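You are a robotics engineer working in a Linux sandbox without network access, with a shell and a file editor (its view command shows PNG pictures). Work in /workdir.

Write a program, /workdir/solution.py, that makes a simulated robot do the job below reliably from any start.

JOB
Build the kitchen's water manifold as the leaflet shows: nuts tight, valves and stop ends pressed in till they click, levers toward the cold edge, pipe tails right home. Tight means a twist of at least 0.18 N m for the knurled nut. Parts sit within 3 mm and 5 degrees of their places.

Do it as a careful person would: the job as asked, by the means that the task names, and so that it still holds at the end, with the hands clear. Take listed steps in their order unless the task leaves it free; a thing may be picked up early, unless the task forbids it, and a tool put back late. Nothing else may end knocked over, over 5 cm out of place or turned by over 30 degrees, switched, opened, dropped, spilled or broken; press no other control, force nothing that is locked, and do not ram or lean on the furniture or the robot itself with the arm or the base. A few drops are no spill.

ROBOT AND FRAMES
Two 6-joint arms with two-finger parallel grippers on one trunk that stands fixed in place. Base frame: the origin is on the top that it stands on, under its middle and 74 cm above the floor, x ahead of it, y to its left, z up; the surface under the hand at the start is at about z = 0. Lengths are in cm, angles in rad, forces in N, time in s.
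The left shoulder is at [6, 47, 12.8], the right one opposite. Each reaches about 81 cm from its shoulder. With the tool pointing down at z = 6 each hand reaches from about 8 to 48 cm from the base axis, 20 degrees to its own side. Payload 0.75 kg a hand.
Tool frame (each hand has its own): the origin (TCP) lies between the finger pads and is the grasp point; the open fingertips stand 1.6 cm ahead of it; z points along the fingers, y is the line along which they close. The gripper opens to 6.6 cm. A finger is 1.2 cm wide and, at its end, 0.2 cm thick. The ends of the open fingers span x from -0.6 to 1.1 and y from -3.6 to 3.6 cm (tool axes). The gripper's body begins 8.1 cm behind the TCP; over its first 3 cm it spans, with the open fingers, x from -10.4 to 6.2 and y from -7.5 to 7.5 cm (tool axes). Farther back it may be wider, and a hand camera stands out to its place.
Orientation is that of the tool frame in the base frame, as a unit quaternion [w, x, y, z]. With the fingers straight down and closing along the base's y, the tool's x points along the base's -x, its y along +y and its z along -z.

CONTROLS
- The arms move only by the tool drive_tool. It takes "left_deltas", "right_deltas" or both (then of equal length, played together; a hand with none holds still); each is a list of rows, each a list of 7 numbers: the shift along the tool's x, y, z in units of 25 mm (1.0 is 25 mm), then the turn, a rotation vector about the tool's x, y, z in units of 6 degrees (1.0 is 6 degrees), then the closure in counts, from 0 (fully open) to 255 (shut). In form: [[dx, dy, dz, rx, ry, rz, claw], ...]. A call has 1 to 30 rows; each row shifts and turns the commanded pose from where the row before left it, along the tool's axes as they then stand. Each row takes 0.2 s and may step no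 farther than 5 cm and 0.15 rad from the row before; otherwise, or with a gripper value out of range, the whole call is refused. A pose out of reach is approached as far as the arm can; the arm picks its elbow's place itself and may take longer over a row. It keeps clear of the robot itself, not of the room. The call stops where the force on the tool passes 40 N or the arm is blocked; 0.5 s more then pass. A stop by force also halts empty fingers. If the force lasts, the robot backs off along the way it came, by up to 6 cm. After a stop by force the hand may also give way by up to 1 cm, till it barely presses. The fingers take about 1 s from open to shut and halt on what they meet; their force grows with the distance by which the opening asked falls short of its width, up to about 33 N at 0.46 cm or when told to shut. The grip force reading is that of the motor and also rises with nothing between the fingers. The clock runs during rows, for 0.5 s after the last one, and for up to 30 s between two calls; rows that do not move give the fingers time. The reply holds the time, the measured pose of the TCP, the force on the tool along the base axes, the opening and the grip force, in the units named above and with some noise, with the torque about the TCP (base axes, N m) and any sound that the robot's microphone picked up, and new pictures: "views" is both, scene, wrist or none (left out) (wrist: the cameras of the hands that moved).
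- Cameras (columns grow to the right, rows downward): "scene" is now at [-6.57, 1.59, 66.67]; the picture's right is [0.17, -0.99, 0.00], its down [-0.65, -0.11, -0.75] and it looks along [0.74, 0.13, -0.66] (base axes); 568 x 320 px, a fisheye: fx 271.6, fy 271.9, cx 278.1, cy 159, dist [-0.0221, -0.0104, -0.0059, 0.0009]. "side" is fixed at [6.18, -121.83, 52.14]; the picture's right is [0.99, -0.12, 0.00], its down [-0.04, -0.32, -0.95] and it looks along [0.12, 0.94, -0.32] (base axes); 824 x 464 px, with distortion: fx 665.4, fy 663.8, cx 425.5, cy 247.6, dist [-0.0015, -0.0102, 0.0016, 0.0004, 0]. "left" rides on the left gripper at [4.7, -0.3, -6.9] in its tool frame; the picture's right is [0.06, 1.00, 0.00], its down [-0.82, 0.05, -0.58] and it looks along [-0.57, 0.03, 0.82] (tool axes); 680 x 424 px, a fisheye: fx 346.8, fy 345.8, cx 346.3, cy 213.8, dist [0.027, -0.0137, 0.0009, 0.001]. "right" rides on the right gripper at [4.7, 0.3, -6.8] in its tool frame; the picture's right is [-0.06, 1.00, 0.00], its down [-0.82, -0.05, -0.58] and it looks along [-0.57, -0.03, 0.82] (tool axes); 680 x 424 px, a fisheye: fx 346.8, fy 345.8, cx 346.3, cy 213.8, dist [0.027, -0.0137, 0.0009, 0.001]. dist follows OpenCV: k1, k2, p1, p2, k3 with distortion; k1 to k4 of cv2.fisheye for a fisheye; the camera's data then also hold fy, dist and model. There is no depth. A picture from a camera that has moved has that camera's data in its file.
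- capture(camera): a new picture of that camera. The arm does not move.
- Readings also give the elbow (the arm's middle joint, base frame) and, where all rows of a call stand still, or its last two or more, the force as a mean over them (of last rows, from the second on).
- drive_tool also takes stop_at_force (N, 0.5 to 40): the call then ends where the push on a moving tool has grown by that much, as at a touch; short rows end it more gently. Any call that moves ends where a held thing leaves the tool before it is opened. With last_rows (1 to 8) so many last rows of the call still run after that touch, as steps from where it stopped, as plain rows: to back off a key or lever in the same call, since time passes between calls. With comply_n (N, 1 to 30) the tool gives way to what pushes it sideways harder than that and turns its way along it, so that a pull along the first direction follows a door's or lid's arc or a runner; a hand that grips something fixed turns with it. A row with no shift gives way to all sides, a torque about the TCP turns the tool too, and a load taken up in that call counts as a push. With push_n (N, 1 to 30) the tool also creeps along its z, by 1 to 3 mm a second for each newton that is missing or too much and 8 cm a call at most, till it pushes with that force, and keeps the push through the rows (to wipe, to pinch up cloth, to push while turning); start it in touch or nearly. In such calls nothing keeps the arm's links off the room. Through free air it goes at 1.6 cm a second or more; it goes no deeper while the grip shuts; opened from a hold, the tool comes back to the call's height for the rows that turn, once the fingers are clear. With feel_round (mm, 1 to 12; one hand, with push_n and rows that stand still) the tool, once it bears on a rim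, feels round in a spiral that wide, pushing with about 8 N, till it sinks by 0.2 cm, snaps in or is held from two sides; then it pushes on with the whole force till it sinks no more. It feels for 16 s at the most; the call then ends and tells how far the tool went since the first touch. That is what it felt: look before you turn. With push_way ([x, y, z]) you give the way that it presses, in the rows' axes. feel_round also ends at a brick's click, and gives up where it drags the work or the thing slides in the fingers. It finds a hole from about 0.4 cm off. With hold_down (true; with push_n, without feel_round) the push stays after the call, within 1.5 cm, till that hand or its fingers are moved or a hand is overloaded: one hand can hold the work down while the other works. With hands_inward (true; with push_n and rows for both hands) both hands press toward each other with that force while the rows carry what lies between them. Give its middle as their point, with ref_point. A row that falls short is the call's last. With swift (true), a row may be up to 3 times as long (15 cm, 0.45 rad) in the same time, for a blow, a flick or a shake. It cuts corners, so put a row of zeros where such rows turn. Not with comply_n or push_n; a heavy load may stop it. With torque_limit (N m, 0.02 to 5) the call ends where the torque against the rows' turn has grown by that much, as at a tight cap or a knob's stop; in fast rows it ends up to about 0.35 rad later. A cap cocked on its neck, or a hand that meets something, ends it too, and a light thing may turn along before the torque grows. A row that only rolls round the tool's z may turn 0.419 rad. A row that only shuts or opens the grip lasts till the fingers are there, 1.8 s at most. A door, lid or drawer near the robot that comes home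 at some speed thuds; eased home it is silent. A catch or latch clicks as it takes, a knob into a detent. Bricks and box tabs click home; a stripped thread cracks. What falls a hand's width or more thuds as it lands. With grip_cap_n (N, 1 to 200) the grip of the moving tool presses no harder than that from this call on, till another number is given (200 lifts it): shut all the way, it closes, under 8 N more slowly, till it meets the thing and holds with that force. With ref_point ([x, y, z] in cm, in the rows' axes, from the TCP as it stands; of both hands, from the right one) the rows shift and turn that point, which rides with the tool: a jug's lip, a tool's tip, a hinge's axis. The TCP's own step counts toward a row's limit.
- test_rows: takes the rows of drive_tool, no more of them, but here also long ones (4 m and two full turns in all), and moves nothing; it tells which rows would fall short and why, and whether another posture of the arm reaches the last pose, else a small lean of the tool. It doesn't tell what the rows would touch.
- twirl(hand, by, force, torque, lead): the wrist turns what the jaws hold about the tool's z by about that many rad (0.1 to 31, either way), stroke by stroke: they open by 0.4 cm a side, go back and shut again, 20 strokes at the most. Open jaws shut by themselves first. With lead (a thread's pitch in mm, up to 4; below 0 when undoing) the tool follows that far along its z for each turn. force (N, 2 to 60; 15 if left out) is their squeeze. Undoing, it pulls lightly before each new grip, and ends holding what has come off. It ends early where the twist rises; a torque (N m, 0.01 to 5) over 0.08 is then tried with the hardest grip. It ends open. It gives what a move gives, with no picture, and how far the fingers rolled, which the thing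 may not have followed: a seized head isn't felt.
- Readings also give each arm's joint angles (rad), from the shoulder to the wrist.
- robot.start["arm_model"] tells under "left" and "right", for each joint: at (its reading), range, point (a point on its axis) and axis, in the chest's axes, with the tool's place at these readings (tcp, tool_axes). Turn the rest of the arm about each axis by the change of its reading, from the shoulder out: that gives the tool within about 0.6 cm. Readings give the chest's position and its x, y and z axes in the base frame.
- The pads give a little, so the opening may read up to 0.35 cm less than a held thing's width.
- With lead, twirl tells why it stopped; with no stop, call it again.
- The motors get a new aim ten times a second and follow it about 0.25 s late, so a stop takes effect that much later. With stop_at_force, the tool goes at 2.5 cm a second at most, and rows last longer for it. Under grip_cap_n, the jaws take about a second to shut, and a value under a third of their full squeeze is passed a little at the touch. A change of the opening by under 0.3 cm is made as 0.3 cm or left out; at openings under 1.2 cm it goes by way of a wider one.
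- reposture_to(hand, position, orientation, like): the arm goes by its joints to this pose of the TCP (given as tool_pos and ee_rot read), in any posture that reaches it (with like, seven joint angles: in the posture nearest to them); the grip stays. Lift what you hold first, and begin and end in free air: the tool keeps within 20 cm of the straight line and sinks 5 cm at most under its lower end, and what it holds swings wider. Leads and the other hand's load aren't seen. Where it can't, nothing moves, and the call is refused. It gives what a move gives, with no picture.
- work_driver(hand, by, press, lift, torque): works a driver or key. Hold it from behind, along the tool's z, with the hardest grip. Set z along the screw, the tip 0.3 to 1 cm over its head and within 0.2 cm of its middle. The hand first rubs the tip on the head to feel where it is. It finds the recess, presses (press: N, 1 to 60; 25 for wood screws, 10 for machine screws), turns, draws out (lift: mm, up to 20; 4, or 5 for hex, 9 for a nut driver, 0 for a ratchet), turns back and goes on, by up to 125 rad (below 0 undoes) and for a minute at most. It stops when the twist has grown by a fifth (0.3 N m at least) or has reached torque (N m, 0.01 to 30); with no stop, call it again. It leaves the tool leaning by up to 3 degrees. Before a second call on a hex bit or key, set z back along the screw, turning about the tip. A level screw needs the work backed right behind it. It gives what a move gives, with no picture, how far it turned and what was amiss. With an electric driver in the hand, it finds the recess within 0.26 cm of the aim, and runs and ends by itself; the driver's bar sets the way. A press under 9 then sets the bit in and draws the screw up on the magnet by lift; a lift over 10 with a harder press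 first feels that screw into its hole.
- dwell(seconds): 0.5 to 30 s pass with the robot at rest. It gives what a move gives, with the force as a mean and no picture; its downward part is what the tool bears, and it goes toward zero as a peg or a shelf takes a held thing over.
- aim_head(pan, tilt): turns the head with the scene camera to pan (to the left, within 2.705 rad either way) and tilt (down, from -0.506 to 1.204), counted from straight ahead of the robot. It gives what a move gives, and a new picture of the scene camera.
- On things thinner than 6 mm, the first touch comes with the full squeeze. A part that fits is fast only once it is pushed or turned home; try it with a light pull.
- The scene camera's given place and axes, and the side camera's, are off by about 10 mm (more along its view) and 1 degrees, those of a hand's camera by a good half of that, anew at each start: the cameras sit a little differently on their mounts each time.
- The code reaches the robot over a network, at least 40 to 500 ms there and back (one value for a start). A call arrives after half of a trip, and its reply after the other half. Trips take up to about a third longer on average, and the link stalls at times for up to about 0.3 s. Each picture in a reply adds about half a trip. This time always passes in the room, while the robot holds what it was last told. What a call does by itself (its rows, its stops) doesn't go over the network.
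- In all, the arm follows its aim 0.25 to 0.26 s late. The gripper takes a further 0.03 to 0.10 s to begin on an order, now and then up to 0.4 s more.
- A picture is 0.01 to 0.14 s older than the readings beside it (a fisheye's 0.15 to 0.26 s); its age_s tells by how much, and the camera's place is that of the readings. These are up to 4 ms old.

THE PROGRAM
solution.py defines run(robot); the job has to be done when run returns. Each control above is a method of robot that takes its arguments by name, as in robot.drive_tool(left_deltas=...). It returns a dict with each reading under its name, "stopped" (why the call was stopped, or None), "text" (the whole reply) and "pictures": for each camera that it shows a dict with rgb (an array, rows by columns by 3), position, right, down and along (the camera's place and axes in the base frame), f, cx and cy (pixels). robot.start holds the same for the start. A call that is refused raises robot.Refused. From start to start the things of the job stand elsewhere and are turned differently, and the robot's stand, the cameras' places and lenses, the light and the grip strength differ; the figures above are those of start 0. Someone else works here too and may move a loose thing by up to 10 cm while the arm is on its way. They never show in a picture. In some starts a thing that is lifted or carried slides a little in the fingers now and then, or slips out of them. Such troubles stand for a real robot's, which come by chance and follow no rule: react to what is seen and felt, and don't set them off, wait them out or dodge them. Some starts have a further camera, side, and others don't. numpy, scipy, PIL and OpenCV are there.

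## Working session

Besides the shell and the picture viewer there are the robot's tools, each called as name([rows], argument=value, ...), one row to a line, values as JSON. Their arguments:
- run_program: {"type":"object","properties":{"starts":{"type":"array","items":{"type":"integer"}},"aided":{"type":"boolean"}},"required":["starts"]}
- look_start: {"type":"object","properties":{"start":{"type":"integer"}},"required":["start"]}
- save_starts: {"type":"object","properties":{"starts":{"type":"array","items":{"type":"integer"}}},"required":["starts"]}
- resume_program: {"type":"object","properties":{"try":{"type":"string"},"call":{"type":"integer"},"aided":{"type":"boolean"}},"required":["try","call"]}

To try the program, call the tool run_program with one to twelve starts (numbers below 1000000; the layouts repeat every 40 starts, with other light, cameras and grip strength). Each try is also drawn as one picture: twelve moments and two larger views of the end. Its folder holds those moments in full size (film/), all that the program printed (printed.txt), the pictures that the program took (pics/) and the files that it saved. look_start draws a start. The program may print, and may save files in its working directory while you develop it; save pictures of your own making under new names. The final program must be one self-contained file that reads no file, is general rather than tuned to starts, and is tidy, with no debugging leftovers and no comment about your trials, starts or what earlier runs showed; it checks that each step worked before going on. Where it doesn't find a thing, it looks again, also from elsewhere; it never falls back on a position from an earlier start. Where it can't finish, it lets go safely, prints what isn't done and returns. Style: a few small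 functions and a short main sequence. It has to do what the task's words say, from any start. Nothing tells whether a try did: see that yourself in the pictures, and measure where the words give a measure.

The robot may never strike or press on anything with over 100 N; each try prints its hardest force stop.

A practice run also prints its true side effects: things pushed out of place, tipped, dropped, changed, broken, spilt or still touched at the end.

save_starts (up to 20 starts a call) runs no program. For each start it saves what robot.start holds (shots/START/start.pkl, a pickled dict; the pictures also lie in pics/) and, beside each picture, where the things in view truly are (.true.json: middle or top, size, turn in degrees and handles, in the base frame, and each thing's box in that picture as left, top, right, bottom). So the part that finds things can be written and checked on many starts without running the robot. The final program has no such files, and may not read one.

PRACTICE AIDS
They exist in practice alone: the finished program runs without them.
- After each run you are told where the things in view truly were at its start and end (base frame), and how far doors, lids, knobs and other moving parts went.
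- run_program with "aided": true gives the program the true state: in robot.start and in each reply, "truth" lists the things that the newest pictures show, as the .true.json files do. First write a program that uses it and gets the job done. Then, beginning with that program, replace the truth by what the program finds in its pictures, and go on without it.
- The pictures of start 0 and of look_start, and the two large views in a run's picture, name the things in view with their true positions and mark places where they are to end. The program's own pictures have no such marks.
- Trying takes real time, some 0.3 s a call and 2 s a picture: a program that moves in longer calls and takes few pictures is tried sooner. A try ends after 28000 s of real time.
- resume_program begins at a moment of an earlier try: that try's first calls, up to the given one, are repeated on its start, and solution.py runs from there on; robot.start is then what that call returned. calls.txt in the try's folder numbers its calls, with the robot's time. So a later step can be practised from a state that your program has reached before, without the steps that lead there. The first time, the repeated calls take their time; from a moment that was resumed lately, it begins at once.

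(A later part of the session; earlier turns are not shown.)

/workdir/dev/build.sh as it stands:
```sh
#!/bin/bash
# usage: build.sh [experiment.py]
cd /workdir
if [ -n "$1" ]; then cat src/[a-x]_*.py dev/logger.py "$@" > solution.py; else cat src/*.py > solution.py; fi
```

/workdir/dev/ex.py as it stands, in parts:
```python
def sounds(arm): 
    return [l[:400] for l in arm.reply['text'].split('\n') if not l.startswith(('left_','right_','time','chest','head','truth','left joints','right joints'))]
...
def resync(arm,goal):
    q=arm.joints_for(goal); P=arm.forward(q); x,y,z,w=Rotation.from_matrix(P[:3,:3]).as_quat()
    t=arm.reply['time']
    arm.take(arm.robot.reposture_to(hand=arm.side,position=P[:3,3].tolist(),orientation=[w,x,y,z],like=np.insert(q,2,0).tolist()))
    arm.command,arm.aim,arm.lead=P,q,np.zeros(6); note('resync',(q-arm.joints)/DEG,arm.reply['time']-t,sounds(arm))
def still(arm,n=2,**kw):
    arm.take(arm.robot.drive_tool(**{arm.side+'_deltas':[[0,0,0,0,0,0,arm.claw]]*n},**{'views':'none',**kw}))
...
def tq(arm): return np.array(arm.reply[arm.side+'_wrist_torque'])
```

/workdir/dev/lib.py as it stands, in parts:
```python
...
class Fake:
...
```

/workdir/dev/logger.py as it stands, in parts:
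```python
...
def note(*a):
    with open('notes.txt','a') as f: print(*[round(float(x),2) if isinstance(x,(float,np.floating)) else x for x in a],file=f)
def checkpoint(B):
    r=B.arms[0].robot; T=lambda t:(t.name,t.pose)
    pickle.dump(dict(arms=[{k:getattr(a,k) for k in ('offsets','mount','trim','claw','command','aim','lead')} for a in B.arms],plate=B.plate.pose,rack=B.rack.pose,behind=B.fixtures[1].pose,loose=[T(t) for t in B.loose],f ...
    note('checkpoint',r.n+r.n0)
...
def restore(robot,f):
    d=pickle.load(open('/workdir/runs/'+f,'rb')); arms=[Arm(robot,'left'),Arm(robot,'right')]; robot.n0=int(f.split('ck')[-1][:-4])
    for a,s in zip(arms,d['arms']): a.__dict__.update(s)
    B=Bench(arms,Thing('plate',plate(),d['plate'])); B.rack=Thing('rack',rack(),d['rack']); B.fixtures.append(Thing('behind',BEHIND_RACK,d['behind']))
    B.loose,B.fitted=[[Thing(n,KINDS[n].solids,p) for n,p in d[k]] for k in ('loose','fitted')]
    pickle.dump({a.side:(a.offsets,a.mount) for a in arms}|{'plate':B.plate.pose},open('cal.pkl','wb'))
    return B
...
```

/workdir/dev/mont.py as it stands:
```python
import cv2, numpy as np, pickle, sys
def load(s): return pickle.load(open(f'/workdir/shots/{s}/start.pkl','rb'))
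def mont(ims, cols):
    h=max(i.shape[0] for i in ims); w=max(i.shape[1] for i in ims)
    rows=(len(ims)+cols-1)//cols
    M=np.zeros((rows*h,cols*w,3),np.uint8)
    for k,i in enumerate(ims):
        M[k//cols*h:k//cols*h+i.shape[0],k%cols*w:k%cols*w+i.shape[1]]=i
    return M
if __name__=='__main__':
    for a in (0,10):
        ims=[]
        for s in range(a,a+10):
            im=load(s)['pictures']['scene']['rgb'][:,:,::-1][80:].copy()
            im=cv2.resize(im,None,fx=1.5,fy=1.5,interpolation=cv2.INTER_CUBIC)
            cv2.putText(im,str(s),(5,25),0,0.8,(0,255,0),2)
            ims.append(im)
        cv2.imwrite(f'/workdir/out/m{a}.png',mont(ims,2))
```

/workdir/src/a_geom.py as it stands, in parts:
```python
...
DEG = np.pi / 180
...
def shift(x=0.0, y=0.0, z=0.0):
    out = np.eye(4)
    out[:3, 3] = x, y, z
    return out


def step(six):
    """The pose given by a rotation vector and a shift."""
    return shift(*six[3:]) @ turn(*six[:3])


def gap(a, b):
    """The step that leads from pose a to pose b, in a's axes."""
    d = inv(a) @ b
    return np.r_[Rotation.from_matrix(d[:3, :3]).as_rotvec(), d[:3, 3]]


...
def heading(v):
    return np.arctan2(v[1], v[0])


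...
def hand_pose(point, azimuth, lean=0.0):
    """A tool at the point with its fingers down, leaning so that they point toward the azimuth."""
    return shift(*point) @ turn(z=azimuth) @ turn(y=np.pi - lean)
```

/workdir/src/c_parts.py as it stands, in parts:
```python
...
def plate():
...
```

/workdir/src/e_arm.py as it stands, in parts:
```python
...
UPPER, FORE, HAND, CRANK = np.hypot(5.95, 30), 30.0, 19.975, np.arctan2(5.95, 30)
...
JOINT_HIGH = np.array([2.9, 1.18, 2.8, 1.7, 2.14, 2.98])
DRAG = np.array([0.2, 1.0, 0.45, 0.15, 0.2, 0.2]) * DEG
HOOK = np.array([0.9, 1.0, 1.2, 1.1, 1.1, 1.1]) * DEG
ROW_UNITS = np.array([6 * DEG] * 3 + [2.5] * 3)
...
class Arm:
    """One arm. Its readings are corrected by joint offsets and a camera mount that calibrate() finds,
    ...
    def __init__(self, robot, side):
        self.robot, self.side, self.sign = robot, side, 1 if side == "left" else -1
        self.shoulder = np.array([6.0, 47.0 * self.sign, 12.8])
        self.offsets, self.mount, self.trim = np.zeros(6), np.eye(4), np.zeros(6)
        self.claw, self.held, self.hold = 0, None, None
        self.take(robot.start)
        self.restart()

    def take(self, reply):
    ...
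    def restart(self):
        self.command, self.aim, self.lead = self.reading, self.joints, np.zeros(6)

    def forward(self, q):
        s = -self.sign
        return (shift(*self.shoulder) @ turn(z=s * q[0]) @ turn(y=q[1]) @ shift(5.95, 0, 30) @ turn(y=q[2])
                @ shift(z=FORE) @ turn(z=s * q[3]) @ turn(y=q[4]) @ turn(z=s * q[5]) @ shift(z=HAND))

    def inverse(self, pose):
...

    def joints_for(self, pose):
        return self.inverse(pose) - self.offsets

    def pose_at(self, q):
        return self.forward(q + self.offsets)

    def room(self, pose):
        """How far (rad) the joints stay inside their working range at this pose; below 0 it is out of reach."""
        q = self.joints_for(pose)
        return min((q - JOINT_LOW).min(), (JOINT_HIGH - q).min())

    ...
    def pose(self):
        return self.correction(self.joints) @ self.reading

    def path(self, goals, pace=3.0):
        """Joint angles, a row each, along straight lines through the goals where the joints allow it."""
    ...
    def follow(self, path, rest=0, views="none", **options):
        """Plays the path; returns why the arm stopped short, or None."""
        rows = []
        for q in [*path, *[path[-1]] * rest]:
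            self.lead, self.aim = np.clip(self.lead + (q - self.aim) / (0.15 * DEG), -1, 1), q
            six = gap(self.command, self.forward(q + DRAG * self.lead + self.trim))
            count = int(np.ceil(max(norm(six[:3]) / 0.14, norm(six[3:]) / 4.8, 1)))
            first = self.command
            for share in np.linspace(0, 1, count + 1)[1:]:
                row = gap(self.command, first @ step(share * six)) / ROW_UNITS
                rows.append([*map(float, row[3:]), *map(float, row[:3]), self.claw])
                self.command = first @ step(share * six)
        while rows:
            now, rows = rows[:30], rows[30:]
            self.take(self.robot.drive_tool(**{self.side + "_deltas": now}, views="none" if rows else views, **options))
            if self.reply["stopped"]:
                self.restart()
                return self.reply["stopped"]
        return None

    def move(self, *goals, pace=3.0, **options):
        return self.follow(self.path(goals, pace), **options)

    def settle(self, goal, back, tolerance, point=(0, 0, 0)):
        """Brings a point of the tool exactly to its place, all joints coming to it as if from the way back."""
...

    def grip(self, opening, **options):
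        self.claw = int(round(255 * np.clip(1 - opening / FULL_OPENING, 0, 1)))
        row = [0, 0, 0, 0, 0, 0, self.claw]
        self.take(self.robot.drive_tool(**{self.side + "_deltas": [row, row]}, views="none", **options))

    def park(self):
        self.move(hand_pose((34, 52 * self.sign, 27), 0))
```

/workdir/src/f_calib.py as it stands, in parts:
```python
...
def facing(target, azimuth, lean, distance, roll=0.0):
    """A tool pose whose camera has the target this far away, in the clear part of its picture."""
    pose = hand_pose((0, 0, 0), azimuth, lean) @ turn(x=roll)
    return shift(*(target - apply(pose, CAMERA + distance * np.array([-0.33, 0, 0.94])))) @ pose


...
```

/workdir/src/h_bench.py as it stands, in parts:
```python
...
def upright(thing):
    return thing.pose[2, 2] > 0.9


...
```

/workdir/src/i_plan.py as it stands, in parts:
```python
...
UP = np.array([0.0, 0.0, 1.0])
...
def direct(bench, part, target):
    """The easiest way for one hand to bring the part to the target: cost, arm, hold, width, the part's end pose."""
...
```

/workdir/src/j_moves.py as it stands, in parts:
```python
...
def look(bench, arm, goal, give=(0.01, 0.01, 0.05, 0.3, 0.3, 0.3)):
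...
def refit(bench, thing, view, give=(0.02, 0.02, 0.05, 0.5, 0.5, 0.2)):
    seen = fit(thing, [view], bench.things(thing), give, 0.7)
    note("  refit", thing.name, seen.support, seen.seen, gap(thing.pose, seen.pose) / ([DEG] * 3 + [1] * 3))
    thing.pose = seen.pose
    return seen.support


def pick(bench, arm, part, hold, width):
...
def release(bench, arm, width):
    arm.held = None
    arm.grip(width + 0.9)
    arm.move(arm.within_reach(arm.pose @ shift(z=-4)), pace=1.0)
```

```bash
cd /workdir; cat runs/016_start6/notes.txt | grep -v settle | cut -c1-160
```

```text
blue valve 0.6 right [-0.7  -0.7  -0.14] [ 0.1   0.1  -0.99]
  travel 0 None 0.5 21
  refit blue valve 0.65 109 [-0.31 -1.14  0.14  0.17 -0.06  0.05]
  at [ 0.25  0.18  0.19  0.02 -0.    0.03] [1.1 2.1 3.7]
  gripped 2.51 [ 0.27 -0.08  0.18 -0.05 -0.04  0.14] [0.8 2.  8.4]
  lifted 2.51 [-0.28 -0.05  0.49 -0.14 -0.02 -0.02] [-0.2 -0.6 -6.2]
hold [1.   0.06 4.81]
  travel 16 None 0.5 20
  held 0.66 186 [-1.3  -0.25 -0.68 -0.   -0.16 -0.11]
  refit plate 0.93 138 [-0.06 -0.01 -0.64  0.07 -0.03 -0.06]
hold [ 1.13 -0.05  4.9 ]
  refit cold manifold 0.69 79 [-0.06  0.03  0.24  0.21 -0.09 -0.01]
  down 1.8 [ 0.48 -0.04 -0.09 -0.01  0.03  1.92] [ 8.4 18.2  2.7] None []
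  down 1.5 [ 0.48 -0.04 -0.09 -0.01  0.03  1.48] [ 9.2 17.7  1.8] None []
  down 1.2 [ 0.59 -0.01 -0.09  0.01  0.01  1.31] [ 7.3 16.7  2. ] None []
  down 0.9 [ 0.7   0.03 -0.08  0.    0.04  1.26] [ 6.8 14.1  4.5] None []
  down 0.6 [ 0.84 -0.05 -0.08 -0.01  0.08  1.24] [ 5.  11.1  9.5] None []
  down 0.3 [ 1.13 -0.19 -0.07 -0.01  0.16  1.15] [3.1 8.3 7.9] None []
  down -0.0 [ 1.24 -0.15 -0.07 -0.05  0.19  0.89] [ 1.8  5.5 10.7] None []
  down -0.3 [ 1.38 -0.22 -0.06  0.01  0.24  0.72] [1.  3.6 7.7] None []
  down -0.6 [ 1.41 -0.35  0.09  0.03  0.27  0.47] [ 3.8  8.7 13.4] None []
  down -0.9 [ 1.61 -0.52 -0.01  0.09  0.32  0.45] [ 3.4  8.5 16.4] None []
  down -1.2 [ 1.79 -0.7  -0.02  0.11  0.34  0.45] [ 1.6  3.5 14.8] None []
  down -1.5 [ 1.94 -0.75 -0.17  0.14  0.36  0.42] [ 2.7  8.2 18.3] None []
  down -1.8 [ 2.09 -0.82 -0.27  0.17  0.39  0.41] [ 2.3  6.  21.5] None []
  down -2.1 [ 2.31 -1.11 -0.27  0.21  0.41  0.4 ] [ 2.3  4.1 22.8] None []
  down -2.4 [ 2.46 -1.18 -0.27  0.23  0.45  0.4 ] [ 1.8  2.2 25. ] None []
  travel 0 None 0.3 6
  refit plate 0.96 122 [-0.01  0.04 -0.02  0.02 -0.02 -0.01]
  refit blue valve 0.83 83 [-2.51  2.51  0.08 -0.11 -0.23  0.02]
result [0.01 1.27 0.49 0.25 0.27 0.53]
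checkpoint 234
red valve 1.96 right [-0.24 -0.88 -0.41] [ 0.11  0.39 -0.91]
  travel 0 None 0.5 17
  refit red valve 0.86 118 [-0.27 -0.87 -2.37  0.1  -0.01  0.09]
  at [-0.07 -0.02  0.08 -0.07 -0.05  0.  ] [0.9 3.4 4.7]
  gripped 2.46 [ 0.04 -0.04  0.06 -0.11 -0.08  0.05] [-0.4  2.7  6.5]
  lifted 2.46 [-0.14  0.01  0.23 -0.1  -0.03 -0.2 ] [-0.3 -1.  -7.2]
hold [2.39 0.08 4.51]
  travel 20 None 0.5 27
  held 0.77 211 [-0.16  0.   -1.52  0.09 -0.04 -0.04]
  refit plate 0.87 33 [ 0.   -0.01 -0.05  0.12  0.14  0.  ]
hold [ 2.42 -0.01  4.55]
  refit hot manifold 0.58 45 [ 0.    0.06 -0.12  0.32 -0.09 -0.1 ]
  down 1.8 [ 0.27  0.22 -0.06  0.05 -0.02  1.76] [ 9.9 22.3  2.5] None []
  down 1.5 [ 0.49  0.09 -0.08  0.1   0.04  1.7 ] [10.  21.3  2.2] None []
  down 1.2 [ 0.55  0.   -0.09  0.14  0.07  1.62] [ 8.7 19.6  2.9] None []
  down 0.9 [ 0.75  0.14 -0.14  0.07  0.07  1.38] [ 8.6 19.3  4.6] None []
  down 0.6 [ 0.97  0.01 -0.16  0.06  0.07  1.38] [ 8.  15.5  6.5] None []
  down 0.3 [ 1.21 -0.09 -0.26  0.07  0.11  1.38] [-1.1 -1.9 -0.4] None []
  down -0.0 [ 1.55 -0.16 -0.26  0.11  0.21  1.4 ] [ 6.3 13.6  9.9] None []
  down -0.3 [ 1.83 -0.37 -0.29  0.11  0.26  1.4 ] [ 4.1  9.1 11.3] None []
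  down -0.6 [ 2.22 -0.55 -0.24  0.09  0.47  1.32] [ 2.8  9.  12.8] None []
  down -0.9 [ 2.12 -0.61 -0.26  0.04  0.47  1.01] [ -8.2 -13.    2.6] None []
  down -1.2 [ 2.19 -0.57 -0.16  0.05  0.49  0.75] [ 0.6  4.8 14.6] None []
  down -1.5 [ 2.52 -0.61 -0.24  0.07  0.55  0.74] [ 3.7  8.4 18.5] None []
  down -1.8 [ 2.77 -0.74 -0.27  0.08  0.61  0.72] [ 2.9  6.7 19.7] None []
  down -2.1 [ 2.86 -0.68 -0.25  0.07  0.63  0.71] [-0.2  2.2 17.8] None []
  down -2.4 [ 2.93 -0.77 -0.27  0.08  0.66  0.7 ] [-0.2  3.7 20.7] None []
  travel 0 None 0.3 5
  refit plate 0.95 95 [-0.02  0.04  0.15 -0.06  0.03  0.01]
  refit red valve 0.69 109 [-4.28  1.52  1.6  -0.11 -0.14 -0.04]
result [-0.89  0.77  1.74  0.05  0.4   0.67]
checkpoint 268
stop end 3.73 right [-0.   -0.77 -0.64] [ 0.    0.64 -0.77]
  travel 0 None 0.49 27
  refit stop end 0.0 0 [-0. -0. -0.  0.  0.  0.]
  at [ 1.8  -0.91 -1.07 -0.76 -0.43 -1.01] [-6.8 -7.8 29.2]
  gripped 1.65 [ 1.36 -1.97 -1.25 -1.32 -0.26 -0.67] [-8.4  2.2 27.2]
  lifted 0.0 [ 0.28 -2.03 -0.25  0.96  0.04  2.39] [-1.7 -0.3  0.9]
hold [3.73 0.41 2.98]
  travel 16 None 0.5 22
  held 0.19 80 [ 0.   -0.09 -0.24 -0.03  0.09  0.16]
  refit plate 0.89 41 [ 0.03  0.03  0.34 -0.1   0.11  0.04]
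hold [3.55 0.44 2.92]
  refit cold manifold 0.82 79 [ 0.16  0.06 -0.96  0.03  0.19 -0.06]
  down 1.8 [ 0.18  0.27 -0.22  0.02  0.04  1.76] [1.5 1.3 3.3] None ['stops so far: 1, the hardest at 40 N']
  down 1.5 [ 0.19  0.12 -0.11  0.05  0.01  1.53] [3.8 4.2 4.5] None ['stops so far: 1, the hardest at 40 N']
  down 1.2 [ 0.17  0.12 -0.11  0.03  0.02  1.25] [3.7 3.6 4. ] None ['stops so far: 1, the hardest at 40 N']
  down 0.9 [0.13 0.18 0.02 0.04 0.01 0.92] [2.3 4.6 3.6] None ['stops so far: 1, the hardest at 40 N']
  down 0.6 [ 0.14  0.12 -0.11  0.05 -0.01  0.63] [2.  3.  3.8] None ['stops so far: 1, the hardest at 40 N']
  down 0.3 [ 0.13  0.12 -0.11  0.02 -0.01  0.37] [3.4 2.4 4.2] None ['stops so far: 1, the hardest at 40 N']
  down -0.0 [ 0.11  0.12 -0.11  0.05 -0.05  0.05] [2.7 3.  4.6] None ['stops so far: 1, the hardest at 40 N']
  down -0.3 [ 0.1   0.12 -0.11  0.03 -0.04 -0.2 ] [3.9 3.5 4.5] None ['stops so far: 1, the hardest at 40 N']
  down -0.6 [ 0.05  0.18  0.03  0.03 -0.04 -0.5 ] [3.7 2.6 3.9] None ['stops so far: 1, the hardest at 40 N']
  down -0.9 [ 0.04  0.18  0.03  0.01 -0.07 -0.82] [3.5 2.9 5. ] None ['stops so far: 1, the hardest at 40 N']
  down -1.2 [ 0.06  0.12 -0.11  0.05 -0.04 -1.18] [2.1 1.9 4.4] None ['stops so far: 1, the hardest at 40 N']
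  down -1.5 [ 0.51  0.12 -0.22  0.09  0.01 -1.19] [3.8 4.1 7.5] None ['stops so far: 1, the hardest at 40 N']
  down -1.8 [ 1.02  0.11 -0.17  0.1   0.04 -1.2 ] [ 7.6  4.2 10.2] None ['stops so far: 1, the hardest at 40 N']
  down -2.1 [ 1.08 -0.02 -0.12  0.12  0.06 -1.2 ] [ 4.   1.6 10.4] None ['stops so far: 1, the hardest at 40 N']
  down -2.4 [ 1.47 -0.17 -0.28  0.19  0.11 -1.21] [ 7.4  4.  13.9] None ['stops so far: 1, the hardest at 40 N']
  travel 0 None 0.5 9
  refit plate 0.97 178 [ 0.09 -0.02 -0.24  0.06 -0.07  0.06]
  refit stop end 0.68 36 [ 0.18 -0.02 -0.16 -0.24 -0.43 -0.26]
result [ 1.62 -0.24 -0.47  0.02 -0.05 -1.44]
checkpoint 301
pipe 0.73 right [-0.86 -0.5  -0.14] [ 0.12  0.07 -0.99]
  travel 0 None 0.5 19
  refit pipe 0.84 58 [-0.3  -0.57 -0.3   0.07 -0.29  0.09]
  at [ 0.06 -0.06  0.45  0.12 -0.08  0.01] [1.2 1.6 4.4]
  gripped 1.35 [ 0.1  -0.16  0.45  0.13 -0.04  0.18] [2.1 1.3 5.9]
  lifted 1.35 [ 0.16 -0.02  0.1   0.09 -0.02  0.07] [-1.4 -0.8 -6.9]
hold [0.94 0.04 5.56]
  travel 13 None 0.06 13
  held 0.73 113 [ 0.02 -0.67 -3.29 -0.   -0.09  0.05]
  refit plate 0.95 105 [-0.09 -0.05 -0.05 -0.02 -0.1  -0.02]
hold [ 0.98 -0.03  5.51]
  refit blue valve 0.67 67 [-0.02  0.02 -0.08 -0.08  0.04  0.12]
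  down 2.8 [ 0.44 -0.08  0.16 -0.07 -0.01  2.9 ] [12.1 21.1  6.3] None ['stops so far: 1, the hardest at 40 N']
  down 2.5 [ 0.33 -0.07  0.15 -0.09 -0.04  2.63] [11.9 21.6  6.6] None ['stops so far: 1, the hardest at 40 N']
  down 2.2 [ 0.43 -0.08  0.16 -0.11 -0.03  2.3 ] [11.4 22.5  5.8] None ['stops so far: 1, the hardest at 40 N']
  down 1.9 [ 0.31 -0.31  0.14 -0.05 -0.02  2.26] [10.6 19.6  6.3] None ['stops so far: 1, the hardest at 40 N']
  down 1.6 [ 0.31 -0.19  0.15 -0.09 -0.04  1.66] [11.5 21.1  6. ] None ['stops so far: 1, the hardest at 40 N']
  down 1.3 [ 0.31 -0.19  0.15 -0.11 -0.08  1.41] [11.6 21.7  5.3] None ['stops so far: 1, the hardest at 40 N']
  down 1.0 [ 0.3  -0.2   0.24 -0.09 -0.06  1.25] [10.8 20.3  5.5] None ['stops so far: 1, the hardest at 40 N']
  down 0.7 [ 0.3  -0.08  0.26 -0.07 -0.05  0.88] [11.8 20.5  6. ] None ['stops so far: 1, the hardest at 40 N']
  down 0.4 [ 0.3  -0.31  0.15 -0.07 -0.08  0.74] [11.  20.3  6.4] None ['stops so far: 1, the hardest at 40 N']
  down 0.1 [ 0.51 -0.55  0.25 -0.08 -0.06  0.74] [10.  19.3  7.2] None ['stops so far: 1, the hardest at 40 N']
  down -0.2 [ 0.51 -0.78  0.15 -0.01 -0.04  0.74] [10.3 17.   8.8] None ['stops so far: 1, the hardest at 40 N']
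  down -0.5 [ 0.62 -0.9   0.16 -0.01 -0.04  0.74] [ 9.  18.1  8.9] None ['stops so far: 1, the hardest at 40 N']
  down -0.8 [ 0.72 -1.13  0.15  0.04 -0.02  0.72] [ 7.3 16.2 10.7] None ['stops so far: 1, the hardest at 40 N']
  down -1.1 [ 0.93 -1.6   0.15  0.11  0.01  0.72] [ 8.2 16.5 11. ] None ['stops so far: 1, the hardest at 40 N']
  down -1.4 [ 1.04 -1.83  0.15  0.16  0.05  0.7 ] [ 7.8 15.  12.5] None ['stops so far: 1, the hardest at 40 N']
  down -1.7 [ 1.14 -2.07  0.15  0.23  0.07  0.71] [ 7.2 14.4 13.4] None ['stops so far: 1, the hardest at 40 N']
  down -2.0 [ 1.35 -2.42  0.15  0.26  0.09  0.7 ] [ 6.2 14.9 15.4] None ['stops so far: 1, the hardest at 40 N']
  down -2.3 [ 1.45 -2.77  0.21  0.32  0.11  0.69] [ 7.1 13.8 17.1] None ['stops so far: 1, the hardest at 40 N']
  travel 0 None 0.3 7
  refit plate 0.96 108 [-0.15  0.03 -0.03  0.02 -0.06 -0.07]
  refit pipe 0.78 60 [-0.35  1.57 -0.56  0.1   0.11 -0.2 ]
result [ 1.98 -0.17 -0.06  0.78  0.34  1.12]
checkpoint 336
```

```bash
cd /workdir/dev; cat > stiff.py <<'E'
from lib import *
def jac(arm,q):
    P=arm.forward(q); J=[]
    for i in range(6):
        d=np.zeros(6); d[i]=1e-5; Q=arm.forward(q+d)
        J.append(np.r_[(Q[:3,3]-P[:3,3])/100, Rotation.from_matrix(Q[:3,:3]@P[:3,:3].T).as_rotvec()]/1e-5)
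    return np.array(J).T
def series(run,ck):
    log=pickle.load(open(glob.glob(f'/workdir/runs/{run}*')[0]+'/log.pkl','rb')); st=log[0][2]
    arms={s:Arm(Fake(st),s) for s in ('left','right')}
    if ck:
        d=pickle.load(open('/workdir/runs/'+ck,'rb'))
        for s,e in zip(arms,d['arms']): arms[s].command=e['command']
    out=[]
    for n,kw,r in log[1:]:
        for s,a in arms.items():
            if s+'_deltas' in kw:
                for row in kw[s+'_deltas']: a.command=a.command@step(np.r_[row[3:6],row[:3]]*ROW_UNITS)
                a.take(r)
                if r['stopped']: a.restart(); continue
                q=a.inverse(a.reading); tau=jac(a,q).T@np.r_[a.force,r[s+'_wrist_torque']]
                out.append((s,q,a.inverse(a.command)-q,tau,a.force))
    return out
if __name__=='__main__':
  for run,ck in (('016','015_start6/ck202.pkl'),('013','012_start6/ck77.pkl'),('012',None)):
    S=series(run,ck); D=np.array([s[2] for s in S]); T=np.array([s[3] for s in S]); Q=np.array([s[1] for s in S])
    for i in range(6):
        A=np.c_[D[:,i],np.ones(len(D))]; c=np.linalg.lstsq(A,T[:,i],rcond=None)[0]
        print(run,i,c,'res',np.std(T[:,i]-A@c).round(3),'range',D[:,i].min()/DEG//.01/100,D[:,i].max()/DEG//.01/100)
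E
python3 stiff.py
```

```text
016 0 [-114.98   -0.34] res 0.622 range -0.91 1.45
016 1 [-111.07   -3.99] res 3.244 range -3.12 2.8
016 2 [-151.09   -1.59] res 2.72 range -1.05 1.84
016 3 [-14.32   0.31] res 0.386 range -2.55 1.24
016 4 [ 7.59 -1.41] res 1.975 range -1.43 0.82
016 5 [-13.24  -0.05] res 0.065 range -3.58 1.09
013 0 [-8.97  0.14] res 0.287 range -0.4 0.73
013 1 [-128.11    0.71] res 1.515 range -1.27 1.57
013 2 [-191.41   -2.2 ] res 1.316 range -1.83 0.22
013 3 [-2.42 -0.01] res 0.113 range -1.96 0.68
013 4 [75.52 -0.28] res 0.68 range -0.52 0.88
013 5 [ 0.17 -0.  ] res 0.024 range -0.86 1.69
012 0 [-8.58  0.  ] res 0.525 range -0.67 1.98
012 1 [-30.24   0.43] res 1.385 range -2.5 1.4
012 2 [-133.81   -0.64] res 2.261 range -1.61 1.14
012 3 [ 0.26 -0.01] res 0.138 range -1.62 1.21
012 4 [8.83 0.2 ] res 1.6 range -0.76 0.79
012 5 [ 0.04 -0.01] res 0.038 range -1.06 1.81
```

```bash
cd /workdir; cat > dev/e13.py <<'E'
def main(robot):
    arms=[Arm(robot,'left'),Arm(robot,'right')]; D=[]
    rng=np.random.default_rng(0)
    def rec(a,tag): D.append((a.side,tag,a.command.copy(),a.reading.copy(),a.force.copy(),tq(a),a.lead.copy(),a.aim.copy()))
    a=arms[1]
    resync(a,hand_pose((40,-48,20),0))
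    for k in range(24):
        g=hand_pose((rng.uniform(25,45),rng.uniform(-55,-5),rng.uniform(22,30)),rng.uniform(-.5,2),rng.uniform(-.3,.3))
        if a.room(g)<.05 or norm(g[:2,3]-(34,8))<28: continue
        a.move(g); q=a.aim; hook=HOOK*rng.choice([-1,1],6)
        a.follow(a.path([a.pose_at(q+hook)],1.5)+[q+s*hook for s in np.linspace(1,0,8)]); rec(a,'hook'); still(a,3); rec(a,'still')
    a.grip(0)
    for az,lean in ((0,0),(.3,.6),(1.2,.5),(-1,.5)):
        a.move(hand_pose((32,-52,12),az,lean)); 
        for z in (4,2,1.5,1,.5,0,-.4,0,.5,1,2): 
            if a.move(hand_pose((32,-52,z),az,lean),rest=3,pace=.5): a.move(hand_pose((32,-52,10),az,lean)); resync(a,hand_pose((32,-52,12),az,lean)); break
            rec(a,'press')
        a.move(hand_pose((32,-52,12),az,lean))
    pickle.dump(D,open('D.pkl','wb'))
E
dev/build.sh dev/ex.py dev/e13.py
```

```text
(no output)
```

run_program(starts=[0,7], aided=true)

```text
start 0: the program ran to its end; ended at 159 s after 77 calls; force stops 4, the hardest at 57 N; side effects: none; picture: runs/017_start0/film.png
truly, at the start (base frame, cm): manifold wall plate middle [31.2, 7.5, 2.7], turned -86.0 degrees; hot manifold middle [27.5, 40.2, 3.4], turned -90.0 degrees; cold manifold middle [20.2, 38.4, 3.4], turned 79.0 degrees; pipe tail middle [26.5, -27.9, 4.3], turned -180.0 degrees; pipe tail middle [26.5, -33.3, 4.3], turned -180.0 degrees; pipe tail middle [32.9, -11.7, 4.3], turned -180.0 degrees; pipe tail middle [32.9, -17.1, 4.3], turned -180.0 degrees; pipe tail middle [32.9, -22.5, 4.3], turned -180.0 degrees; pipe tail middle [32.9, -27.9, 4.3], turned -180.0 degrees; bridge clamp middle [39.1, 46.0, 1.1], turned -179.0 degrees; bridge clamp middle [39.5, 54.9, 1.1], turned -96.0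 degrees; red stem valve middle [19.5, -11.7, 4.2], turned -90.0 degrees; red stem valve middle [19.5, -17.1, 4.2], turned -90.0 degrees; red stem valve middle [19.5, -22.5, 4.2], turned -90.0 degrees; stop end middle [20.1, -27.9, 2.7], turned -180.0 degrees; blue stem valve middle [19.9, -38.4, 1.1], turned 49.0 degrees
truly, at the end (base frame, cm): manifold wall plate middle [31.2, 7.5, 2.7], turned -86.0 degrees; hot manifold middle [27.5, 40.2, 3.4], turned -90.0 degrees; cold manifold middle [20.2, 38.4, 3.4], turned 79.0 degrees; pipe tail middle [26.5, -27.9, 4.3], turned -180.0 degrees; pipe tail middle [26.5, -33.3, 4.3], turned -180.0 degrees; pipe tail middle [32.9, -11.7, 4.3], turned -180.0 degrees; pipe tail middle [32.9, -17.1, 4.3], turned -180.0 degrees; pipe tail middle [32.9, -22.5, 4.3], turned -180.0 degrees; pipe tail middle [32.9, -27.9, 4.3], turned -180.0 degrees; bridge clamp middle [39.1, 46.0, 1.1], turned -179.0 degrees; bridge clamp middle [39.5, 54.9, 1.1], turned -96.0 degrees; red stem valve middle [19.5, -11.7, 4.2], turned -90.0 degrees; red stem valve middle [19.5, -17.1, 4.2], turned -90.0 degrees; red stem valve middle [19.5, -22.5, 4.2], turned -90.0 degrees; stop end middle [20.1, -27.9, 2.7], turned -180.0 degrees; blue stem valve middle [19.9, -38.4, 1.1], turned 49.0 degrees

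start 7: the program ran to its end; ended at 152 s after 75 calls; force stops 4, the hardest at 57 N; side effects: none; picture: runs/017_start7/film.png
truly, at the start (base frame, cm): manifold wall plate middle [29.8, 13.3, 2.7], turned -6.0 degrees; hot manifold middle [32.5, 40.1, 3.4], turned -90.0 degrees; cold manifold middle [25.7, 40.1, 3.4], turned -90.0 degrees; pipe tail middle [31.1, -27.8, 4.3], turned 178.0 degrees; pipe tail middle [30.9, -33.2, 4.3], turned 178.0 degrees; pipe tail middle [38.0, -11.8, 4.3], turned 178.0 degrees; pipe tail middle [37.8, -17.2, 4.3], turned 178.0 degrees; pipe tail middle [37.7, -22.6, 4.3], turned 178.0 degrees; pipe tail middle [37.5, -28.0, 4.3], turned 178.0 degrees; bridge clamp middle [39.5, 46.1, 1.5], turned -90.0 degrees; bridge clamp middle [47.8, 50.3, 1.1], turned 147.0 degrees; red stem valve middle [24.7, -11.4, 4.2], turned -92.0 degrees; red stem valve middle [24.5, -16.8, 4.2], turned -92.0 degrees; red stem valve middle [24.3, -22.2, 4.2], turned -92.0 degrees; stop end middle [24.7, -27.6, 2.7], turned 178.0 degrees; blue stem valve middle [27.4, -38.0, 1.1], turned 84.0 degrees
truly, at the end (base frame, cm): manifold wall plate middle [29.8, 13.3, 2.7], turned -6.0 degrees; hot manifold middle [32.5, 40.1, 3.4], turned -90.0 degrees; cold manifold middle [25.7, 40.1, 3.4], turned -90.0 degrees; pipe tail middle [31.1, -27.8, 4.3], turned 178.0 degrees; pipe tail middle [30.9, -33.2, 4.3], turned 178.0 degrees; pipe tail middle [38.0, -11.8, 4.3], turned 178.0 degrees; pipe tail middle [37.8, -17.2, 4.3], turned 178.0 degrees; pipe tail middle [37.7, -22.6, 4.3], turned 178.0 degrees; pipe tail middle [37.5, -28.0, 4.3], turned 178.0 degrees; bridge clamp middle [39.5, 46.1, 1.5], turned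 -90.0 degrees; bridge clamp middle [47.8, 50.3, 1.1], turned 147.0 degrees; red stem valve middle [24.7, -11.4, 4.2], turned -92.0 degrees; red stem valve middle [24.5, -16.8, 4.2], turned -92.0 degrees; red stem valve middle [24.3, -22.2, 4.2], turned -92.0 degrees; stop end middle [24.7, -27.6, 2.7], turned 178.0 degrees; blue stem valve middle [27.4, -38.0, 1.1], turned 84.0 degrees
```

```bash
cd /workdir/dev; cat > stiff2.py <<'E'
from stiff import *
for run in ('017_start0','017_start7'):
    D=pickle.load(open(f'../runs/{run}/D.pkl','rb')); log=pickle.load(open(f'../runs/{run}/log.pkl','rb')); a=Arm(Fake(log[0][2]),'right')
    tag=np.array([d[1] for d in D]); Q=np.array([a.inverse(d[3]) for d in D]); E=np.array([a.inverse(d[2]) for d in D])-Q; T=np.array([jac(a,q).T@np.r_[d[4],d[5]] for q,d in zip(Q,D)]); L=np.array([d[6] for d in D])
    m=tag!='hook'
    for i in range(6):
        A=np.c_[E[m,i],np.ones(m.sum())]; c=np.linalg.lstsq(A,T[m,i],rcond=None)[0]
        s=tag=='still'; c2=np.linalg.lstsq(np.c_[L[s,i],np.ones(s.sum())],E[s,i]/DEG,rcond=None)[0]
        print(i,'K,c',c,'res',np.std(T[m,i]-A@c).round(3),'| lag deg',c2,np.std(E[s,i]/DEG-c2[0]*L[s,i]).round(2),'fric',np.linalg.lstsq(np.c_[L[s,i],np.ones(s.sum())],T[s,i],rcond=None)[0])
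    if run[-1]=='0':
      for d,e,t in zip(D,E,T):
        if d[1]=='press': print(d[2][2,3].round(1),d[3][:3,3],d[4],e/DEG,t)
E
python3 stiff2.py
```

```text
0 K,c [-88.9   -0.11] res 0.492 | lag deg [0.18 0.01] 0.13 fric [-0.23  0.07]
1 K,c [-79.5   -1.94] res 1.883 | lag deg [ 0.95 -1.01] 0.35 fric [-0.17 -0.13]
2 K,c [-268.65   -1.07] res 1.008 | lag deg [ 0.46 -0.25] 0.17 fric [-2.42  0.02]
3 K,c [-3.42  0.06] res 0.155 | lag deg [0.15 0.02] 0.17 fric [-0.1   0.02]
4 K,c [-85.96  -0.28] res 1.325 | lag deg [ 0.23 -0.01] 0.22 fric [-0.15 -0.49]
5 K,c [-1.56 -0.  ] res 0.038 | lag deg [ 0.29 -0.03] 0.11 fric [-0.02  0.  ]
3.4 [ 31.86 -51.73   3.56] [ 1.  -0.4  5.7] [-0.29  0.05  0.45  0.1  -0.3  -0.32] [-0.08 -1.35 -1.44 -0.01  0.06  0.02]
1.4 [ 31.7  -51.72   1.57] [ 0.5  1.3 13.6] [-0.25  0.27  0.2   0.1  -0.27 -0.27] [ 0.39 -3.3  -2.64  0.17  0.28 -0.03]
0.9 [ 31.7  -51.72   1.52] [-6.4  1.2 37.9] [-0.24  1.06  0.43  0.07 -1.18 -0.24] [-0.03 -8.64 -4.62  0.05  1.96  0.04]
3.4 [ 31.65 -51.72   3.49] [-0.3 -2.1  5.1] [ 0.03  0.28  0.07  0.35 -0.28 -0.46] [-0.41 -1.24 -1.55  0.18 -0.11 -0.03]
1.4 [ 31.69 -51.7    1.56] [-0.5 -1.6  4.3] [-0.15  0.36  0.1   0.2  -0.08 -0.6 ] [-0.27 -1.01 -1.06  0.1   0.07 -0.05]
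0.9 [ 31.73 -51.68   1.36] [-13.3  -0.7  19.3] [-0.    1.08  0.06  0.6  -0.46 -0.7 ] [-0.59 -3.26  0.46 -0.27  0.85 -0.07]
3.4 [ 31.69 -51.79   3.57] [ 0.5 -1.6  4.4] [ 0.24  0.37 -0.07 -0.07 -0.06  0.09] [-0.25 -0.97 -1.1   0.13  0.18 -0.02]
1.4 [ 31.63 -51.69   1.52] [-0.8 -0.8  3.5] [-0.13  0.2   0.09  0.42 -0.15 -0.44] [-0.21 -0.66 -0.31  0.12  0.39  0.03]
0.9 [ 31.63 -51.73   1.29] [-1.5 -4.4 18.3] [ 0.04  0.77  0.08  0.44 -0.47 -0.43] [-1.05 -4.26 -3.14  0.47  0.9   0.01]
0.4 [ 31.63 -51.73   1.25] [-12.7  -3.6  33.8] [ 0.18  1.61  0.21  0.7  -1.3  -0.9 ] [-1.4  -6.76 -1.47 -0.05  3.22  0.1 ]
3.4 [ 31.64 -52.09   3.54] [0.4 1.2 5.2] [-0.15  0.18  0.23 -0.3  -0.41  0.06] [ 0.2  -1.14 -1.27 -0.18  0.11  0.02]
1.4 [ 31.75 -52.     2.04] [-12.1  10.   34.2] [-0.41  1.25  0.35 -0.79 -0.85  0.67] [ 1.81 -6.93 -2.86  0.08  1.34  0.01]
0 K,c [-104.39    0.04] res 0.382 | lag deg [0.14 0.01] 0.12 fric [-0.24  0.09]
1 K,c [-74.04  -1.68] res 1.743 | lag deg [ 0.96 -0.99] 0.32 fric [-0.19  0.08]
2 K,c [-244.63   -0.99] res 1.193 | lag deg [ 0.36 -0.27] 0.18 fric [-2.15  0.14]
3 K,c [-16.2    0.07] res 0.171 | lag deg [ 0.09 -0.02] 0.13 fric [-0.07  0.06]
4 K,c [-99.9   -0.36] res 1.264 | lag deg [0.21 0.02] 0.18 fric [-0.17 -0.52]
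5 K,c [-0.59 -0.01] res 0.042 | lag deg [ 0.24 -0.02] 0.16 fric [-0.02 -0.01]
```

```bash
cd /workdir/dev; cat > stiff3.py <<'E'
from stiff import *
R=[]
for run in ('017_start0','017_start7'):
    D=pickle.load(open(f'../runs/{run}/D.pkl','rb')); log=pickle.load(open(f'../runs/{run}/log.pkl','rb')); a=Arm(Fake(log[0][2]),'right')
    for d in D:
        q=a.inverse(d[3]); R.append((d[1],q,a.inverse(d[2])-q,jac(a,q).T@np.r_[d[4],d[5]],d[6],jac(a,q)))
tag=np.array([r[0] for r in R]); Q,E,T,L,J=[np.array([r[k] for r in R]) for k in range(1,6)]
def feats(q,i):
    # dz/dq_i of elbow, wrist, tcp, tool x offset
    def pts(q):
        P=a.forward(q); return np.array([30.58*np.cos(q[1]+CRANK),(P@shift(z=-HAND))[2,3],P[2,3],P[2,0]*10])
    d=np.zeros(6); d[i]=1e-5
    return (pts(q+d)-pts(q))/1e-5
for t in ('hook','still'):
  s=tag==t
  for i in range(6):
    F=np.array([feats(q,i) for q in Q[s]]); A=np.c_[L[s,i],F]
    c=np.linalg.lstsq(A,E[s,i]/DEG,rcond=1e-4)[0]; c2=np.linalg.lstsq(A,T[s,i],rcond=1e-4)[0]
    np.set_printoptions(precision=3); print(t,i,'lag',c,np.std(E[s,i]/DEG-A@c).round(2),'tau',c2,np.std(T[s,i]-A@c2).round(2))
E
python3 stiff3.py
```

```text
hook 0 lag [0.177 0.    0.    0.    0.   ] 0.14 tau [-0.329  0.     0.     0.     0.   ] 0.28
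hook 1 lag [ 0.973  0.031  0.003  0.018 -0.031] 0.11 tau [-0.166  0.04   0.066 -0.054  0.064] 0.71
hook 2 lag [ 0.495  0.     0.027 -0.011  0.025] 0.16 tau [-2.631 -0.    -0.01   0.016  0.036] 0.94
hook 3 lag [ 0.147  0.     0.     0.019 -0.002] 0.16 tau [-0.144 -0.     0.    -0.014  0.004] 0.14
hook 4 lag [ 0.192  0.     0.     0.024 -0.006] 0.18 tau [-0.025 -0.     0.    -0.075 -0.037] 1.74
hook 5 lag [ 0.268  0.     0.    -0.    -0.368] 0.14 tau [-0.024  0.     0.    -0.    -0.033] 0.02
still 0 lag [0.157 0.    0.    0.    0.   ] 0.13 tau [-0.259  0.     0.     0.     0.   ] 0.26
still 1 lag [ 0.937  0.03  -0.002  0.024 -0.026] 0.12 tau [-0.21   0.031  0.055 -0.049  0.042] 0.64
still 2 lag [ 0.433  0.     0.032 -0.018  0.021] 0.16 tau [-2.272  0.     0.005 -0.004  0.013] 0.92
still 3 lag [ 0.121  0.     0.     0.015 -0.002] 0.15 tau [-0.095  0.     0.    -0.006 -0.002] 0.11
still 4 lag [ 0.174  0.     0.     0.036 -0.005] 0.18 tau [-0.028  0.     0.    -0.077 -0.036] 1.59
still 5 lag [ 0.263  0.     0.    -0.    -0.275] 0.13 tau [-0.02   0.     0.     0.     0.013] 0.03
```

```bash
cd /workdir; python3 - <<'E'
s=open('/workdir/src/e_arm.py').read()
s=s.replace('''DRAG = np.array([0.2, 1.0, 0.45, 0.15, 0.2, 0.2]) * DEG
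''','''DRAG = np.array([0.17, 0.96, 0.47, 0.14, 0.19, 0.26]) * DEG
STIFFNESS = np.array([100, 290, 370, 50, 60, 12]) * 100.0
''')
s=s.replace('''        self.claw, self.held, self.hold = 0, None, None
''','''        self.claw, self.held, self.hold, self.press = 0, None, None, 0.0
''')
s=s.replace('''    def joints_for(self, pose):''','''    def sag(self, q):
        """How far the arm's weight, less the force with which it is to press down, bends each joint."""
        def energy(q):
            tool = self.pose_at(q)
            return 480 * np.cos(q[1] + CRANK) + 10.6 * tool[2, 3] - 8.1 * HAND * tool[2, 2] - self.press * tool[2, 3]
        return -np.array([energy(q + nudge) - energy(q) for nudge in 1e-4 * np.eye(6)]) / 1e-4 / STIFFNESS

    def joints_for(self, pose):''')
s=s.replace("self.forward(q + DRAG * self.lead + self.trim))","self.forward(q + DRAG * self.lead + self.trim - self.sag(q)))")
s=s.replace('''    def grip(self, opening''','''    def reset(self):
        """Makes the robot's command known again, as is needed at the start and after a stop."""
        x, y, z, w = Rotation.from_matrix(self.reading[:3, :3]).as_quat()
        self.restart()
        self.take(self.robot.reposture_to(hand=self.side, position=self.reading[:3, 3].tolist(), orientation=[w, x, y, z],
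                                          like=np.insert(self.joints, 2, 0).tolist()))

    def grip(self, opening''')
open('/workdir/src/e_arm.py','w').write(s)
E
cat > dev/e12.py <<'E'
def main(robot):
    B=restore(robot,'015_start6/ck202.pkl')
    for a in B.arms: a.reset(); a.trim*=0
    B.arms[0].park()
    B.fitted[-1].pose=B.plate.pose@shift(-10.8,0,4.5)
    for name,x,y,z in (('blue valve',-2.4,-4,4.2),('red valve',2.4,4,4.2),('pipe',-2.4,-4,7.7)):
        part=[t for t in B.loose if t.name==name and upright(t)][0]; local=shift(x,y,z)
        c,arm,hold,width,sym=direct(B,part,B.plate.pose@local); note(name,c,arm.side,hold[:3,0],hold[:3,2]); local=local@sym
        pick(B,arm,part,hold,width); note('hold',inv(arm.hold)[:3,3])
        arm.move(shift(z=1.5)@arm.pose)
        v=look(B,arm,shift(z=5)@B.plate.pose@local@arm.hold,(.01,.01,.1,.2,.2,.2)); refit(B,B.plate,v,(.005,.005,.05,.5,.5,.1)); note('hold',inv(arm.hold)[:3,3])
        host=B.fitted[0 if y>0 else 1] if name!='pipe' else B.fitted[-2]; refit(B,host,v,(.005,.005,.02,.3,.3,.2))
        T=host.pose@shift(x,0,2.8)@sym if name!='pipe' else host.pose@shift(0,0,3.5)@sym
        top=2.5 if name=='pipe' else 1.5
        arm.settle(shift(z=top+.7)@T@arm.hold,2*UP,.1); arm.move(shift(z=top-.2)@T@arm.hold,pace=.2)
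        for F in (0,4,8,12,16,20,24,28,32,35):
          for rep in range(2):
            h=gap(T,arm.held.pose)[5]; arm.press=F
            s=arm.move(shift(z=h-.1)@T@arm.hold,rest=2); note('  press',F,gap(T,arm.held.pose)/U,arm.force,s and s[:40],sounds(arm))
            if s: break
          if s: break
        arm.press=0; arm.follow([arm.joints],rest=2,views='wrist'); note('  eased',gap(T,arm.held.pose)/U,arm.force)
        release(B,arm,width); B.loose.remove(part); B.fitted.append(part); arm.reset()
        v=look(B,arm,facing(T[:3,3]+(0,0,3),heading(-arm.pose[:3,0]),0.3,18)); refit(B,B.plate,v,(.005,.005,.05,.5,.5,.1)); refit(B,part,v,(.01,.01,.1,.5,.5,.5)); note('result',gap(B.plate.pose@local,part.pose)/U)
        checkpoint(B)
E
dev/build.sh dev/ex.py dev/e12.py
```

```text
(no output)
```

resume_program(try="015_start6", call=202)

```text
start 6: the program ran to its end; ended at 771 s after 112 calls; force stops 1, the hardest at 40 N; side effects: none; picture: runs/018_start6/film.png
truly, at the start (base frame, cm): manifold wall plate middle [28.6, 7.0, 2.7], turned 7.0 degrees; hot manifold middle [32.5, 35.1, 3.4], turned -90.0 degrees; cold manifold middle [25.7, 35.1, 3.4], turned -90.0 degrees; pipe tail middle [31.5, -32.9, 4.3], turned 180.0 degrees; pipe tail middle [31.5, -38.3, 4.3], turned 180.0 degrees; pipe tail middle [37.9, -16.7, 4.3], turned 180.0 degrees; pipe tail middle [37.9, -22.1, 4.3], turned 180.0 degrees; pipe tail middle [37.9, -27.5, 4.3], turned 180.0 degrees; pipe tail middle [37.9, -32.9, 4.3], turned 180.0 degrees; bridge clamp middle [39.5, 41.1, 1.5], turned -90.0 degrees; bridge clamp middle [47.2, 49.4, 0.7], turned 113.0 degrees; red stem valve middle [24.5, -16.7, 4.2], turned -90.0 degrees; red stem valve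 middle [24.5, -22.1, 4.2], turned -90.0 degrees; red stem valve middle [24.5, -27.5, 4.2], turned -90.0 degrees; stop end middle [25.1, -32.9, 2.7], turned 180.0 degrees; blue stem valve middle [21.9, -45.4, 1.1], turned -94.0 degrees
truly, at the end (base frame, cm): manifold wall plate middle [28.6, 7.0, 2.7], turned 7.0 degrees; hot manifold middle [26.5, 10.7, 3.6], turned 7.0 degrees; cold manifold middle [27.5, 2.8, 3.5], turned 7.0 degrees; pipe tail middle [31.5, -32.9, 4.3], turned 180.0 degrees; pipe tail middle [31.5, -38.3, 4.3], turned 180.0 degrees; pipe tail middle [29.0, 7.2, 1.6], turned 131.0 degrees; pipe tail middle [37.9, -22.1, 4.3], turned 180.0 degrees; pipe tail middle [37.9, -27.5, 4.3], turned 180.0 degrees; pipe tail middle [37.9, -32.9, 4.3], turned 180.0 degrees; bridge clamp middle [18.0, 5.6, 3.8], turned -83.0 degrees; bridge clamp middle [39.4, 8.4, 3.8], turned 97.0 degrees; red stem valve middle [24.5, -16.7, 4.2], turned -90.0 degrees; red stem valve middle [30.5, 10.6, 7.3], turned 6.0 degrees; red stem valve middle [24.5, -27.5, 4.2], turned -90.0 degrees; stop end middle [25.1, -32.9, 2.7], turned 180.0 degrees; blue stem valve middle [21.9, -45.4, 1.1], turned -94.0 degrees
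```

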